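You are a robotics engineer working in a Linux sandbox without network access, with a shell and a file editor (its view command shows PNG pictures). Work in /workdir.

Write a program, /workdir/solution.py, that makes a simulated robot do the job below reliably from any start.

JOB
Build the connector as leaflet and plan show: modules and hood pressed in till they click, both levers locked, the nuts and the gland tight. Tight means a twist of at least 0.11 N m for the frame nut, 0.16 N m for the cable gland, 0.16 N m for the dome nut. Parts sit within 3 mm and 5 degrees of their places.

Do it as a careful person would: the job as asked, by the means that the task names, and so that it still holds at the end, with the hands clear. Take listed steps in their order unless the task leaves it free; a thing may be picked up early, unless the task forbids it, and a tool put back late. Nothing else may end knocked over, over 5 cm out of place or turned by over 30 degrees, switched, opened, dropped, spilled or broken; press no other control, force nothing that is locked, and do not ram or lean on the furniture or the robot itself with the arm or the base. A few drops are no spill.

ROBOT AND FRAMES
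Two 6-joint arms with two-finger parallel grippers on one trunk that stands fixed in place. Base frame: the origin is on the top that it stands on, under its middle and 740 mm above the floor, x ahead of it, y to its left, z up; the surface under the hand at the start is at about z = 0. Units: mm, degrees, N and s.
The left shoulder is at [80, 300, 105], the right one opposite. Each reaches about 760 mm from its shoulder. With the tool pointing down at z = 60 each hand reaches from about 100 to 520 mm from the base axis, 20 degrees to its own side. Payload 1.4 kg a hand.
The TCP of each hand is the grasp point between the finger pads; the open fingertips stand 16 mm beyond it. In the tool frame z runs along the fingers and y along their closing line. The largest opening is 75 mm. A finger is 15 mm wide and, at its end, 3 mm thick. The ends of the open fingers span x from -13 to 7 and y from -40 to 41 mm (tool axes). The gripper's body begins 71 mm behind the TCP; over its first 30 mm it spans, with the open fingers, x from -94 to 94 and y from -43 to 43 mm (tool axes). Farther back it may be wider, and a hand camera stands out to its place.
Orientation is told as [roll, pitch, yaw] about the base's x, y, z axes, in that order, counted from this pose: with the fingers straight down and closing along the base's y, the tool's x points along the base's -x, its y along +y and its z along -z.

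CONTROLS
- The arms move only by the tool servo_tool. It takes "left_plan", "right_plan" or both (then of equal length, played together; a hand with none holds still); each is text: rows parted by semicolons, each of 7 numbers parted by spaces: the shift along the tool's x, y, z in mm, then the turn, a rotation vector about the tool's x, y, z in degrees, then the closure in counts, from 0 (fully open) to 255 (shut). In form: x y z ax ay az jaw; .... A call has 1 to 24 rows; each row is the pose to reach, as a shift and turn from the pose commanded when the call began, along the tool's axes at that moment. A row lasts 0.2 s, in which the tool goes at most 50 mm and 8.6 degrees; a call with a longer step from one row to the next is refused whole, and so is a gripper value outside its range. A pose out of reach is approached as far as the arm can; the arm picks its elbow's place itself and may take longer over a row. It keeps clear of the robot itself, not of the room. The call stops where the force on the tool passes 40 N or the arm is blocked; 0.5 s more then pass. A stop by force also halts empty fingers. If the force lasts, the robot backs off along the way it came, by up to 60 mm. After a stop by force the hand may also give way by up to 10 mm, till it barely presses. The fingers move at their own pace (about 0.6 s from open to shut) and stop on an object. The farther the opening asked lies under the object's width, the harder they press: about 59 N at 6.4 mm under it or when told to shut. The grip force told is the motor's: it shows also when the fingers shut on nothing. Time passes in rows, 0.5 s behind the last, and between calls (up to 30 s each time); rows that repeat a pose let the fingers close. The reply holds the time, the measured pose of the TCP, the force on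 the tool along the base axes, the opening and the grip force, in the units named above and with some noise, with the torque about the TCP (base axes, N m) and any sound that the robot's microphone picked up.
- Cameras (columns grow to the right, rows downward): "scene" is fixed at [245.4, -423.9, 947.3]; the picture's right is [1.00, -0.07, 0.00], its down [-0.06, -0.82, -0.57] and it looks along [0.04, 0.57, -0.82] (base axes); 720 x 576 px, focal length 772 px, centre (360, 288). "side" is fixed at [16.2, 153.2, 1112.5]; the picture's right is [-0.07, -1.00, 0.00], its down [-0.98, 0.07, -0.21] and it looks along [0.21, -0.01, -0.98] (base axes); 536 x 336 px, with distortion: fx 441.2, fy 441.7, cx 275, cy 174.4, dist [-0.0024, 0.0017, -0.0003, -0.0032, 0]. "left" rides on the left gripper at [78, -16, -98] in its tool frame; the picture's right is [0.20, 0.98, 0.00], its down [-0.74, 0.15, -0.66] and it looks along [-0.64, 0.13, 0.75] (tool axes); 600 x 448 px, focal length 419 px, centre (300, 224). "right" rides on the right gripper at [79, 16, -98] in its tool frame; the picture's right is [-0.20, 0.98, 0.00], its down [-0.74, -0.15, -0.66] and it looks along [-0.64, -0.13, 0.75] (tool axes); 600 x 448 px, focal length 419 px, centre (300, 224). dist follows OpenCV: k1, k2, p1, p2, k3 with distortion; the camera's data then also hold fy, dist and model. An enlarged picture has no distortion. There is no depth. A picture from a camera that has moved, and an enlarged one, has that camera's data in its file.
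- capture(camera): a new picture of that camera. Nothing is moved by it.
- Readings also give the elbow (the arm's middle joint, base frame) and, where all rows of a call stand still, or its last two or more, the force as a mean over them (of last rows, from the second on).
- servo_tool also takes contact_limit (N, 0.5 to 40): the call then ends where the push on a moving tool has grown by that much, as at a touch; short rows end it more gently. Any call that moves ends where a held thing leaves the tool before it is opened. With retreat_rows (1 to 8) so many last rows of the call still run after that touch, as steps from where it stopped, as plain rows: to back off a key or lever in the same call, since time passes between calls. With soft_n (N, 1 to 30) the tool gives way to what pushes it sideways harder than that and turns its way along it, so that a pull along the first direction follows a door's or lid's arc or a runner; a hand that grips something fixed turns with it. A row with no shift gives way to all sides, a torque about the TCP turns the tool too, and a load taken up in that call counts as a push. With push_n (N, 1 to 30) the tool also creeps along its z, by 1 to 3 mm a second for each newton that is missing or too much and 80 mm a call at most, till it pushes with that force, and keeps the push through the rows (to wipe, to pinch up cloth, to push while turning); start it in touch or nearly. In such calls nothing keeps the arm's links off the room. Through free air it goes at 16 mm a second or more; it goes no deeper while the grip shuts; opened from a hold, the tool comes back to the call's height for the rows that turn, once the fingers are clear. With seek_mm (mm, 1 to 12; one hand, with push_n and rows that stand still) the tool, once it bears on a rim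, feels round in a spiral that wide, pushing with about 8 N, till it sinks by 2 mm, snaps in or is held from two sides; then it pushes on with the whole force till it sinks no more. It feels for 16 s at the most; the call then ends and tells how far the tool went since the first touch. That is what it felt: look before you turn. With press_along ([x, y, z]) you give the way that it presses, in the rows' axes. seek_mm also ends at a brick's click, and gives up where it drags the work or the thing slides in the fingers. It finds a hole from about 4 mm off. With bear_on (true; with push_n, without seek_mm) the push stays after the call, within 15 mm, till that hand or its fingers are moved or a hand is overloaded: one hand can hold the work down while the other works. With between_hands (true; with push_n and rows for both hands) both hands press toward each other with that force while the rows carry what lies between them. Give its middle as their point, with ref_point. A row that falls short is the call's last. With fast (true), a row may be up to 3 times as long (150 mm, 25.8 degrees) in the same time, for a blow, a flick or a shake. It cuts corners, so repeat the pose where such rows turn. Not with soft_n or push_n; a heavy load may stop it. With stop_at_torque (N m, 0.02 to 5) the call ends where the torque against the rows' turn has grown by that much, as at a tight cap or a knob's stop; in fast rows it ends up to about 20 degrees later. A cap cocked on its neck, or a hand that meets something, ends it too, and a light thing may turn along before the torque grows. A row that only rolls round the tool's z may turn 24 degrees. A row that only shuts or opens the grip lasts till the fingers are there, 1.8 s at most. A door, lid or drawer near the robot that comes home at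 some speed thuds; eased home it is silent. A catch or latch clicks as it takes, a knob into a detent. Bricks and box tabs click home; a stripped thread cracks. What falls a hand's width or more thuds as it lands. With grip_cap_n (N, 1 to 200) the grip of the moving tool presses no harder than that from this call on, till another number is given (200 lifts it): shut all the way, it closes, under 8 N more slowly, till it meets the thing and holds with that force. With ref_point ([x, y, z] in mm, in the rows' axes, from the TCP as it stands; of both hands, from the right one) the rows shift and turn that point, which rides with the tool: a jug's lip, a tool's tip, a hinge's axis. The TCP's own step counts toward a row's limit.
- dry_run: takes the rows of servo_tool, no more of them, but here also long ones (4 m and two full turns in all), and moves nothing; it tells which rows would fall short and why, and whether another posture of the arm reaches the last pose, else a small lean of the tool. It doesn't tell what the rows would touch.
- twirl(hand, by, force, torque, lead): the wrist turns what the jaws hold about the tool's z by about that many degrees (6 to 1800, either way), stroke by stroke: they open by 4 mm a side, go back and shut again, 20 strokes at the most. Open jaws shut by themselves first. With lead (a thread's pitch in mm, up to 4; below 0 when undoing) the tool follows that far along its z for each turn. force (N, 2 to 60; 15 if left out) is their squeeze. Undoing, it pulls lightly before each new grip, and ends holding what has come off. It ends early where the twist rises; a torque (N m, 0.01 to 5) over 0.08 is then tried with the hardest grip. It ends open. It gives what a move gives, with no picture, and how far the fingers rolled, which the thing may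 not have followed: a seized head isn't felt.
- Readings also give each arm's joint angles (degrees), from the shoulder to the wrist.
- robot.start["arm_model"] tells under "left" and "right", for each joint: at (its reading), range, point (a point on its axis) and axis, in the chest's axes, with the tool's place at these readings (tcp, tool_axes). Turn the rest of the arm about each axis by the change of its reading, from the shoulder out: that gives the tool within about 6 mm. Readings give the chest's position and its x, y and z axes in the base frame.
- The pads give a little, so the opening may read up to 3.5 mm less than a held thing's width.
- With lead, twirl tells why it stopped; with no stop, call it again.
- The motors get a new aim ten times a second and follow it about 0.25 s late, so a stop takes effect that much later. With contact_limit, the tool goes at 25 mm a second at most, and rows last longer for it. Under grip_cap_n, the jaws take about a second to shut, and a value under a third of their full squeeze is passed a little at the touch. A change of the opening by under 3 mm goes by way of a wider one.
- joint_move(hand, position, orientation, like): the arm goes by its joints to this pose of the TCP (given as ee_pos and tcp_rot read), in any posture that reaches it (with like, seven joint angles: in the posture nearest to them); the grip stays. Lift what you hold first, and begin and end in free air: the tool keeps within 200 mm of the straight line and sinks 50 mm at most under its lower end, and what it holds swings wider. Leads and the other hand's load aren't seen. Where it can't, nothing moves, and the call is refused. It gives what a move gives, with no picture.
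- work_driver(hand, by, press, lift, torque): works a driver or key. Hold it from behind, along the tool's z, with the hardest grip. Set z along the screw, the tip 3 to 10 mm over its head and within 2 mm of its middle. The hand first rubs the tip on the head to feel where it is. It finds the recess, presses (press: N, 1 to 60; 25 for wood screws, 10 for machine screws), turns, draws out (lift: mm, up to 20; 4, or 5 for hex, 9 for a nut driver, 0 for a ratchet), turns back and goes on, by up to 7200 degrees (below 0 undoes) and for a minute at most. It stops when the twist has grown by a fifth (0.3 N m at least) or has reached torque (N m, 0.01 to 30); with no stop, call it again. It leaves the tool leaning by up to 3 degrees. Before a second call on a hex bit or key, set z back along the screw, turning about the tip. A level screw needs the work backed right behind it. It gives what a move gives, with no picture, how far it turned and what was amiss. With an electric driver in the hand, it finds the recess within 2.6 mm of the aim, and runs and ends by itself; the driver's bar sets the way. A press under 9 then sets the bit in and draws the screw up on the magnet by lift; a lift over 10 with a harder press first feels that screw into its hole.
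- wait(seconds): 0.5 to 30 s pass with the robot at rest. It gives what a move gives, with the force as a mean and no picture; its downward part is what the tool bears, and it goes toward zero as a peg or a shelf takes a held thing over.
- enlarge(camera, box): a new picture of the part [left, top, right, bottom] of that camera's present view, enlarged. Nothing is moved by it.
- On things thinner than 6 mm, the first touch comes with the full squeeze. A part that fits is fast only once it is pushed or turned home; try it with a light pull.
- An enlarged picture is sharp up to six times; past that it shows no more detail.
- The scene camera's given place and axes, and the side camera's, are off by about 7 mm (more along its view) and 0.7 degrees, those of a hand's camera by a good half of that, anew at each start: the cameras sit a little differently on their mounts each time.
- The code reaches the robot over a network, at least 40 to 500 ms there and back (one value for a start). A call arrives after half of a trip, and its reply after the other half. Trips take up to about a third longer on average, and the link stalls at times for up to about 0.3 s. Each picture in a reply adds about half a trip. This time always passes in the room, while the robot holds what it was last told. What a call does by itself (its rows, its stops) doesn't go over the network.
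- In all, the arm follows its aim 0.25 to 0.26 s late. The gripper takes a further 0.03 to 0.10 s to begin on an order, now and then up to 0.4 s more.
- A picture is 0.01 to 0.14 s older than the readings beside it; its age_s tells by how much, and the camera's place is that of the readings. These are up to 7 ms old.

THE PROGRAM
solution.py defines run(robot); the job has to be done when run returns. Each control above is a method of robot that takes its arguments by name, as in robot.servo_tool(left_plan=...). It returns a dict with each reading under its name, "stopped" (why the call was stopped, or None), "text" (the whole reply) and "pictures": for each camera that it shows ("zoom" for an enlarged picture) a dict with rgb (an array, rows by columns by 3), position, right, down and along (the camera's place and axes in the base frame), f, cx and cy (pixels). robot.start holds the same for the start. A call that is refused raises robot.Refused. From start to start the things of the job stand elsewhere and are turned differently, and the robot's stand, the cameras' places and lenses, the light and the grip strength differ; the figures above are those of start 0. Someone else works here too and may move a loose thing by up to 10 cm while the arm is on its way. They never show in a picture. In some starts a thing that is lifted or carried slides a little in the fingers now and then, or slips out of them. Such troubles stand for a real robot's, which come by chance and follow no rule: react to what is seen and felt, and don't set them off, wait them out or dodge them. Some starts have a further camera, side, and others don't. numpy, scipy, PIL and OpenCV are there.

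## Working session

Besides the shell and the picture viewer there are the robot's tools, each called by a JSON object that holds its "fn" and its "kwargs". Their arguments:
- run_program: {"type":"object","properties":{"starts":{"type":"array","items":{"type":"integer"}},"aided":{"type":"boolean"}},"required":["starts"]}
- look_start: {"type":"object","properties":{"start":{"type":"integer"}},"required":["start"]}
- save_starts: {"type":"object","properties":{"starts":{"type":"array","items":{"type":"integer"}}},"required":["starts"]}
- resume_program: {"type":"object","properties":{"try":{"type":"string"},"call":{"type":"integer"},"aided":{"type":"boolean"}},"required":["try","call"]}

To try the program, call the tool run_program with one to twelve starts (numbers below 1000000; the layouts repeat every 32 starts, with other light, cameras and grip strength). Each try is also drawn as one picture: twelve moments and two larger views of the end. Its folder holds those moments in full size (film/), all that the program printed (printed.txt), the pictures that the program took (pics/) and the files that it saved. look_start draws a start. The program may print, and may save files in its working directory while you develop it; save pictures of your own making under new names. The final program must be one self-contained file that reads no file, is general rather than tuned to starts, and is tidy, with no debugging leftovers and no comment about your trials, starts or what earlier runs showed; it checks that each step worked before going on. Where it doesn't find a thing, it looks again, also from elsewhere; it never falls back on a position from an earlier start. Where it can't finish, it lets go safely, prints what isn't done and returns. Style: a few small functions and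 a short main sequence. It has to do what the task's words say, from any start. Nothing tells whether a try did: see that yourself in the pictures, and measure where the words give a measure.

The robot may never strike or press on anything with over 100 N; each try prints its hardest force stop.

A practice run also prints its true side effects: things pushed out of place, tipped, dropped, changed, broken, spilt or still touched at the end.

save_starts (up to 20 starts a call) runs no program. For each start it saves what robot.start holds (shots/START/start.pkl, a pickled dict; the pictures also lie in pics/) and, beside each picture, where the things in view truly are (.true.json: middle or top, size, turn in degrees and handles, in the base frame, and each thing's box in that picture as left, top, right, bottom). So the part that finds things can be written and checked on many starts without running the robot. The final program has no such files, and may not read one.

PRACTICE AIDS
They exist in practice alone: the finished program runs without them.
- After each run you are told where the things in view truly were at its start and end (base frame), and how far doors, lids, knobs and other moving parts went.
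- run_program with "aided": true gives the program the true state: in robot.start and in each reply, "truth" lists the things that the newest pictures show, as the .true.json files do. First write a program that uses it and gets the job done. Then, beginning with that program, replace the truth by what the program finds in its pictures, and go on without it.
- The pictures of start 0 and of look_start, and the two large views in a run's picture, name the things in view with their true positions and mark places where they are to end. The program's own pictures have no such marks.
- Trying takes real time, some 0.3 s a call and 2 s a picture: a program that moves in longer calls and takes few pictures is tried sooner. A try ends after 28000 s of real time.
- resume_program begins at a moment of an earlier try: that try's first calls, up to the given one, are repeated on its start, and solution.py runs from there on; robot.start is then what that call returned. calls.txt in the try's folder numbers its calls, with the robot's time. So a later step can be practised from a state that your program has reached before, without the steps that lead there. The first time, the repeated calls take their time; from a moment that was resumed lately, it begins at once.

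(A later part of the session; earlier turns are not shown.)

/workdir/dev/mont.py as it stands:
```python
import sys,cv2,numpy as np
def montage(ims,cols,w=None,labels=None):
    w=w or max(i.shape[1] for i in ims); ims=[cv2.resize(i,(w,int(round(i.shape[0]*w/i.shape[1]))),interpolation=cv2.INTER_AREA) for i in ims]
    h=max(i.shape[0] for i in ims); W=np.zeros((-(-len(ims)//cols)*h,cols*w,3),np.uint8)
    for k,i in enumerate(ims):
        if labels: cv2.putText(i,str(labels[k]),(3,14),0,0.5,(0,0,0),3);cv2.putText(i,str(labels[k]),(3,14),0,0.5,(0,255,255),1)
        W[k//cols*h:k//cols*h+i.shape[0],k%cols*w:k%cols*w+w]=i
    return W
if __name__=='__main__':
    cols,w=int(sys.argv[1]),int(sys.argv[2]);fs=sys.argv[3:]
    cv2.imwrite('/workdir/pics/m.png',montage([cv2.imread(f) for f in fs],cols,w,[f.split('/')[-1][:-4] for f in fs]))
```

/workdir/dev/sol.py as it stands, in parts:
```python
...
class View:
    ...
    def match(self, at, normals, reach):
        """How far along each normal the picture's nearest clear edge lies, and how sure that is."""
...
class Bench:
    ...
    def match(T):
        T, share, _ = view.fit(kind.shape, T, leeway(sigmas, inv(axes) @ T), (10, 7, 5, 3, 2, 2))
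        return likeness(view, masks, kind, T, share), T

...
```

{"fn": "run_program", "kwargs": {"starts": [190,218,193,196,199,201], "aided": true}}

```text
start 190: the program ran to its end; ended at 1677 s after 1083 calls; force stops 0; side effects: none; picture: runs/061_start190/film.png
truly, at the start (base frame, mm): module frame middle [185.0, -229.0, 11.0], turned 70.0 degrees; sealing bung middle [374.0, -302.0, 20.0], turned 152.0 degrees; frame nut middle [412.0, -346.0, 13.0], turned 6.0 degrees; frame nut middle [190.0, 92.0, 13.0], turned -177.0 degrees; power module middle [376.0, -771.0, 18.0], turned 160.0 degrees; air module middle [414.0, -390.0, 18.0], turned 156.0 degrees; signal module middle [462.0, -709.0, 18.0], turned -177.0 degrees; signal module middle [140.0, -479.0, 18.0], turned -135.0 degrees; air module middle [191.0, -543.0, 18.0], turned 74.0 degrees; power module middle [436.0, -281.0, 18.0], turned -61.0 degrees; connector hood middle [367.0, -55.0, 33.0], turned -28.0 degrees; cable gland middle [479.0, -513.0, 16.0], turned -1.0 degrees; dome nut middle [102.0, -623.0, 11.0], turned -24.0 degrees; left locking lever middle [283.0, -221.0, 41.0], turned to 35.0 degrees (shut 0.0, open 35.0); right locking lever middle [283.0, -399.0, 41.0], turned to 35.0 degrees (shut 0.0, open 35.0); leaflet middle [589.0, -119.0, 133.0], turned -84.0 degrees
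truly, at the end (base frame, mm): module frame middle [283.0, -310.0, 67.0], turned -90.0 degrees; sealing bung middle [283.0, -310.0, 145.0], turned -123.0 degrees; frame nut middle [283.0, -246.0, 83.0], turned -38.0 degrees; frame nut middle [283.0, -374.0, 83.0], turned 58.0 degrees; power module middle [283.0, -267.0, 78.0], turned -90.0 degrees; air module middle [283.0, -335.0, 78.0], turned -90.0 degrees; signal module middle [283.0, -318.0, 78.0], turned 90.0 degrees; air module middle [283.0, -284.0, 78.0], turned -90.0 degrees; power module middle [283.0, -352.0, 78.0], turned -90.0 degrees; connector hood middle [283.0, -310.0, 91.0], turned -90.0 degrees; cable gland middle [283.0, -310.0, 131.0], turned 30.0 degrees; dome nut middle [283.0, -310.0, 146.0], turned 65.0 degrees
truly, parts that move: left locking lever turns from 0 (shut) to 35 (open) degrees: 35 at the start, -0 to 35 on the way, 0 at the end; right locking lever turns from 0 (shut) to 35 (open) degrees: 35 at the start, -0 to 35 on the way, 0 at the end
Trouble: the work cannot be made out
The connector is built.
calls 1083 clock 1677.4 cpu 177

start 218: the program ran to its end; ended at 1680 s after 1010 calls; force stops 0; side effects: none; picture: runs/061_start218/film.png
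truly, at the start (base frame, mm): module frame middle [154.0, 58.0, 11.0], turned 69.0 degrees; sealing bung middle [177.0, -75.0, 20.0], turned -117.0 degrees; frame nut middle [394.0, 169.0, 13.0], turned -44.0 degrees; frame nut middle [292.0, 371.0, 13.0], turned -176.0 degrees; power module middle [172.0, -120.0, 18.0], turned -108.0 degrees; air module middle [376.0, 85.0, 18.0], turned 108.0 degrees; signal module middle [359.0, -222.0, 18.0], turned -176.0 degrees; signal module middle [390.0, -22.0, 18.0], turned -131.0 degrees; air module middle [452.0, -431.0, 18.0], turned -53.0 degrees; power module middle [428.0, -95.0, 18.0], turned 9.0 degrees; connector hood middle [209.0, 244.0, 33.0], turned -56.0 degrees; cable gland middle [378.0, -345.0, 16.0], turned 159.0 degrees; dome nut middle [363.0, -171.0, 11.0], turned -83.0 degrees; module holder middle [263.0, -265.0, 9.0], turned -90.0 degrees; leaflet middle [573.0, 191.0, 133.0], turned -96.0 degrees; module plan middle [602.0, -231.0, 89.0], turned -98.0 degrees
truly, at the end (base frame, mm): module frame middle [283.0, -10.0, 67.0], turned 90.0 degrees; sealing bung middle [283.0, -10.0, 145.0], turned -91.0 degrees; frame nut middle [283.0, 54.0, 83.0], turned -121.0 degrees; power module middle [283.0, -52.0, 78.0], turned -90.0 degrees; air module middle [283.0, -35.0, 78.0], turned 89.0 degrees; signal module middle [283.0, -1.0, 78.0], turned -90.0 degrees; signal module middle [283.0, -18.0, 78.0], turned -90.0 degrees; air module middle [283.0, 16.0, 78.0], turned 90.0 degrees; power module middle [283.0, 33.0, 78.0], turned 90.0 degrees; connector hood middle [283.0, -10.0, 91.0], turned -90.0 degrees; cable gland middle [283.0, -10.0, 131.0], turned -119.0 degrees; dome nut middle [283.0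, -10.0, 146.0], turned -52.0 degrees
truly, parts that move: right locking lever turns from 0 (shut) to 35 (open) degrees: 35 at the start, -0 to 35 on the way, -0 at the end; left locking lever turns from 0 (shut) to 35 (open) degrees: 35 at the start, -0 to 35 on the way, 0 at the end
Trouble: the hood is not where it was
The connector is built.
calls 1010 clock 1679.8 cpu 226

start 193: the program ran to its end; ended at 1830 s after 1043 calls; force stops 0; side effects: none; picture: runs/061_start193/film.png
truly, at the start (base frame, mm): module frame middle [405.0, 67.0, 11.0], turned -45.0 degrees; sealing bung middle [421.0, -320.0, 20.0], turned 7.0 degrees; frame nut middle [146.0, 326.0, 13.0], turned -74.0 degrees; frame nut middle [429.0, 292.0, 13.0], turned -30.0 degrees; power module middle [193.0, -273.0, 18.0], turned -33.0 degrees; air module middle [356.0, -203.0, 18.0], turned 62.0 degrees; signal module middle [96.0, -120.0, 18.0], turned 158.0 degrees; signal module middle [353.0, -62.0, 18.0], turned 178.0 degrees; air module middle [340.0, -373.0, 18.0], turned -143.0 degrees; power module middle [231.0, 22.0, 26.0], turned -28.0 degrees; connector hood middle [286.0, 259.0, 33.0], turned 100.0 degrees; cable gland middle [441.0, -114.0, 16.0], turned -117.0 degrees; dome nut middle [463.0, -193.0, 11.0], turned -33.0 degrees; module holder middle [263.0, -265.0, 9.0], turned -90.0 degrees; module plan middle [603.0, -255.0, 89.0], turned -88.0 degrees; right locking lever middle [283.0, -99.0, 41.0], turned to 35.0 degrees (shut 0.0, open 35.0)
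truly, at the end (base frame, mm): module frame middle [283.0, -10.0, 67.0], turned -90.0 degrees; sealing bung middle [283.0, -10.0, 145.0], turned 67.0 degrees; frame nut middle [283.0, 53.0, 83.0], turned -137.0 degrees; air module middle [283.0, -36.0, 78.0], turned 90.0 degrees; signal module middle [283.0, -2.0, 78.0], turned 89.0 degrees; signal module middle [283.0, -19.0, 78.0], turned -90.0 degrees; air module middle [283.0, 15.0, 78.0], turned -90.0 degrees; power module middle [283.0, -53.0, 78.0], turned -90.0 degrees; connector hood middle [283.0, -10.0, 91.0], turned 90.0 degrees; cable gland middle [283.0, -10.0, 131.0], turned -120.0 degrees; dome nut middle [283.0, -10.0, 146.0], turned -4.0 degrees
truly, parts that move: right locking lever turns from 0 (shut) to 35 (open) degrees: 35 at the start, -0 to 35 on the way, 0 at the end; left locking lever turns from 0 (shut) to 35 (open) degrees: 35 at the start, 0.2 to 35 on the way, 0.2 at the end
The connector is built.
calls 1043 clock 1829.6 cpu 181

start 196: the program ran to its end; ended at 1717 s after 1030 calls; force stops 0; side effects: none; picture: runs/061_start196/film.png
truly, at the start (base frame, mm): module frame middle [311.0, 621.0, 11.0], turned 79.0 degrees; sealing bung middle [188.0, 280.0, 20.0], turned -67.0 degrees; frame nut middle [274.0, 326.0, 13.0], turned 127.0 degrees; frame nut middle [376.0, 276.0, 13.0], turned -35.0 degrees; power module middle [417.0, -214.0, 18.0], turned 110.0 degrees; air module middle [379.0, 156.0, 18.0], turned -139.0 degrees; signal module middle [402.0, 85.0, 18.0], turned -64.0 degrees; signal module middle [360.0, 83.0, 7.0], turned 2.0 degrees; air module middle [440.0, 199.0, 18.0], turned 159.0 degrees; power module middle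 [482.0, 9.0, 18.0], turned 147.0 degrees; connector hood middle [313.0, 409.0, 33.0], turned 168.0 degrees; cable gland middle [464.0, 97.0, 16.0], turned 139.0 degrees; dome nut middle [152.0, -7.0, 11.0], turned 146.0 degrees; left locking lever middle [283.0, 279.0, 41.0], turned to 35.0 degrees (shut 0.0, open 35.0); leaflet middle [595.0, 381.0, 133.0], turned -94.0 degrees; right locking lever middle [283.0, 101.0, 41.0], turned to 35.0 degrees (shut 0.0, open 35.0)
truly, at the end (base frame, mm): module frame middle [283.0, 190.0, 67.0], turned -90.0 degrees; sealing bung middle [283.0, 190.0, 145.0], turned -17.0 degrees; frame nut middle [283.0, 254.0, 83.0], turned -130.0 degrees; power module middle [283.0, 148.0, 78.0], turned -90.0 degrees; air module middle [283.0, 216.0, 78.0], turned 90.0 degrees; signal module middle [283.0, 199.0, 78.0], turned -90.0 degrees; signal module middle [283.0, 182.0, 78.0], turned 90.0 degrees; air module middle [283.0, 165.0, 78.0], turned 91.0 degrees; power module middle [283.0, 233.0, 78.0], turned 90.0 degrees; connector hood middle [283.0, 190.0, 91.0], turned 90.0 degrees; cable gland middle [283.0, 190.0, 131.0], turned 149.0 degrees; dome nut middle [283.0, 190.0, 146.0], turned -175.0 degrees; left locking lever middle [283.0, 272.0, 66.0], turned to 0.2 degrees (shut 0.0, open 35.0); leaflet middle [595.0, 381.0, 133.0], turned -94.0 degrees
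truly, parts that move: left locking lever turns from 0 (shut) to 35 (open) degrees: 35 at the start, 0.2 to 35 on the way, 0.2 at the end; right locking lever turns from 0 (shut) to 35 (open) degrees: 35 at the start, -0 to 35 on the way, 0 at the end
The connector is built.
calls 1030 clock 1717.3 cpu 191

start 199: the program ran to its end; ended at 1770 s after 942 calls; force stops 0; side effects: none; picture: runs/061_start199/film.png
truly, at the start (base frame, mm): module frame middle [157.0, -2.0, 11.0], turned 168.0 degrees; sealing bung middle [379.0, -271.0, 20.0], turned -27.0 degrees; frame nut middle [315.0, 112.0, 13.0], turned -21.0 degrees; frame nut middle [333.0, 68.0, 13.0], turned -160.0 degrees; power module middle [166.0, -292.0, 18.0], turned 159.0 degrees; air module middle [153.0, -130.0, 18.0], turned -148.0 degrees; signal module middle [448.0, -269.0, 18.0], turned -175.0 degrees; signal module middle [354.0, -373.0, 18.0], turned 130.0 degrees; air module middle [399.0, -129.0, 18.0], turned -93.0 degrees; power module middle [410.0, -203.0, 18.0], turned -115.0 degrees; connector hood middle [369.0, 228.0, 33.0], turned -101.0 degrees; cable gland middle [353.0, -33.0, 16.0], turned 25.0 degrees; dome nut middle [290.0, -605.0, 11.0], turned -21.0 degrees; right locking lever middle [283.0, -299.0, 41.0], turned to 35.0 degrees (shut 0.0, open 35.0); left locking lever middle [283.0, -121.0, 41.0], turned to 35.0 degrees (shut 0.0, open 35.0); module holder middle [263.0, -465.0, 9.0], turned -90.0 degrees
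truly, at the end (base frame, mm): module frame middle [283.0, -210.0, 67.0], turned -90.0 degrees; sealing bung middle [283.0, -210.0, 145.0], turned -88.0 degrees; frame nut middle [283.0, -273.0, 83.0], turned -118.0 degrees; frame nut middle [283.0, -146.0, 83.0], turned 116.0 degrees; power module middle [283.0, -168.0, 78.0], turned 90.0 degrees; air module middle [283.0, -185.0, 78.0], turned -90.0 degrees; signal module middle [283.0, -202.0, 78.0], turned -90.0 degrees; signal module middle [283.0, -219.0, 78.0], turned -90.0 degrees; connector hood middle [283.0, -210.0, 91.0], turned -90.0 degrees; cable gland middle [283.0, -210.0, 131.0], turned 30.0 degrees; dome nut middle [283.0, -210.0, 146.0], turned 64.0 degrees; right locking lever middle [283.0, -292.0, 66.0], turned to 0.1 degrees (shut 0.0, open 35.0)
truly, parts that move: right locking lever turns from 0 (shut) to 35 (open) degrees: 35 at the start, 0.1 to 35 on the way, 0.1 at the end; left locking lever turns from 0 (shut) to 35 (open) degrees: 35 at the start, -0 to 35 on the way, 0 at the end
The connector is built.
calls 942 clock 1770.3 cpu 161

start 201: the program ran to its end; ended at 12060 s after 4397 calls; force stops 0; side effects: none; picture: runs/061_start201/film.png
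truly, at the start (base frame, mm): module frame middle [396.0, 321.0, 11.0], turned 125.0 degrees; sealing bung middle [395.0, 42.0, 20.0], turned -126.0 degrees; frame nut middle [375.0, 484.0, 13.0], turned 165.0 degrees; frame nut middle [347.0, 695.0, 13.0], turned -14.0 degrees; power module middle [74.0, -29.0, 18.0], turned -14.0 degrees; air module middle [368.0, -65.0, 18.0], turned 3.0 degrees; signal module middle [391.0, 219.0, 18.0], turned -136.0 degrees; signal module middle [382.0, -168.0, 18.0], turned -26.0 degrees; air module middle [366.0, 136.0, 18.0], turned 44.0 degrees; power module middle [177.0, 98.0, 18.0], turned 171.0 degrees; connector hood middle [122.0, 507.0, 33.0], turned -72.0 degrees; cable gland middle [117.0, 162.0, 16.0], turned -124.0 degrees; dome nut middle [454.0, 36.0, 11.0], turned 89.0 degrees; left locking lever middle [283.0, 379.0, 41.0], turned to 35.0 degrees (shut 0.0, open 35.0); right locking lever middle [283.0, 201.0, 41.0], turned to 35.0 degrees (shut 0.0, open 35.0); leaflet middle [597.0, 472.0, 133.0], turned -95.0 degrees
truly, at the end (base frame, mm): module frame middle [283.0, 290.0, 67.0], turned 90.0 degrees; sealing bung middle [395.0, 42.0, 20.0], turned -126.0 degrees; frame nut middle [283.0, 354.0, 83.0], turned 85.0 degrees; frame nut middle [283.0, 227.0, 83.0], turned -138.0 degrees; power module middle [74.0, -29.0, 18.0], turned -14.0 degrees; air module middle [368.0, -65.0, 18.0], turned 3.0 degrees; signal module middle [283.0, 299.0, 78.0], turned 90.0 degrees; signal module middle [283.0, 282.0, 89.0], turned -90.0 degrees; air module middle [283.0, 316.0, 78.0], turned -90.0 degrees; power module middle [283.0, 333.0, 78.0], turned 90.0 degrees; connector hood middle [122.0, 507.0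, 33.0], turned -72.0 degrees; cable gland middle [117.0, 162.0, 16.0], turned -124.0 degrees; dome nut middle [454.0, 36.0, 11.0], turned 89.0 degrees
truly, parts that move: left locking lever turns from 0 (shut) to 35 (open) degrees: 35 at the start, 35 to 35 on the way, 35 at the end; right locking lever turns from 0 (shut) to 35 (open) degrees: 35 at the start, 35 to 35 on the way, 35 at the end
Trouble: the signal module is not in its place
Trouble: the signal module cannot be got at
Trouble: the signal module is not where it was
Trouble: the signal module is not where it was
Trouble: the signal module is not where it was
Trouble: the signal module is not where it was
Trouble: the signal module was not found
Not done, as the signal module was not found: module D, module E, module F, hood, left lever, right lever, gland, bung, dome nut.
calls 4397 clock 12059.8 cpu 2368
```

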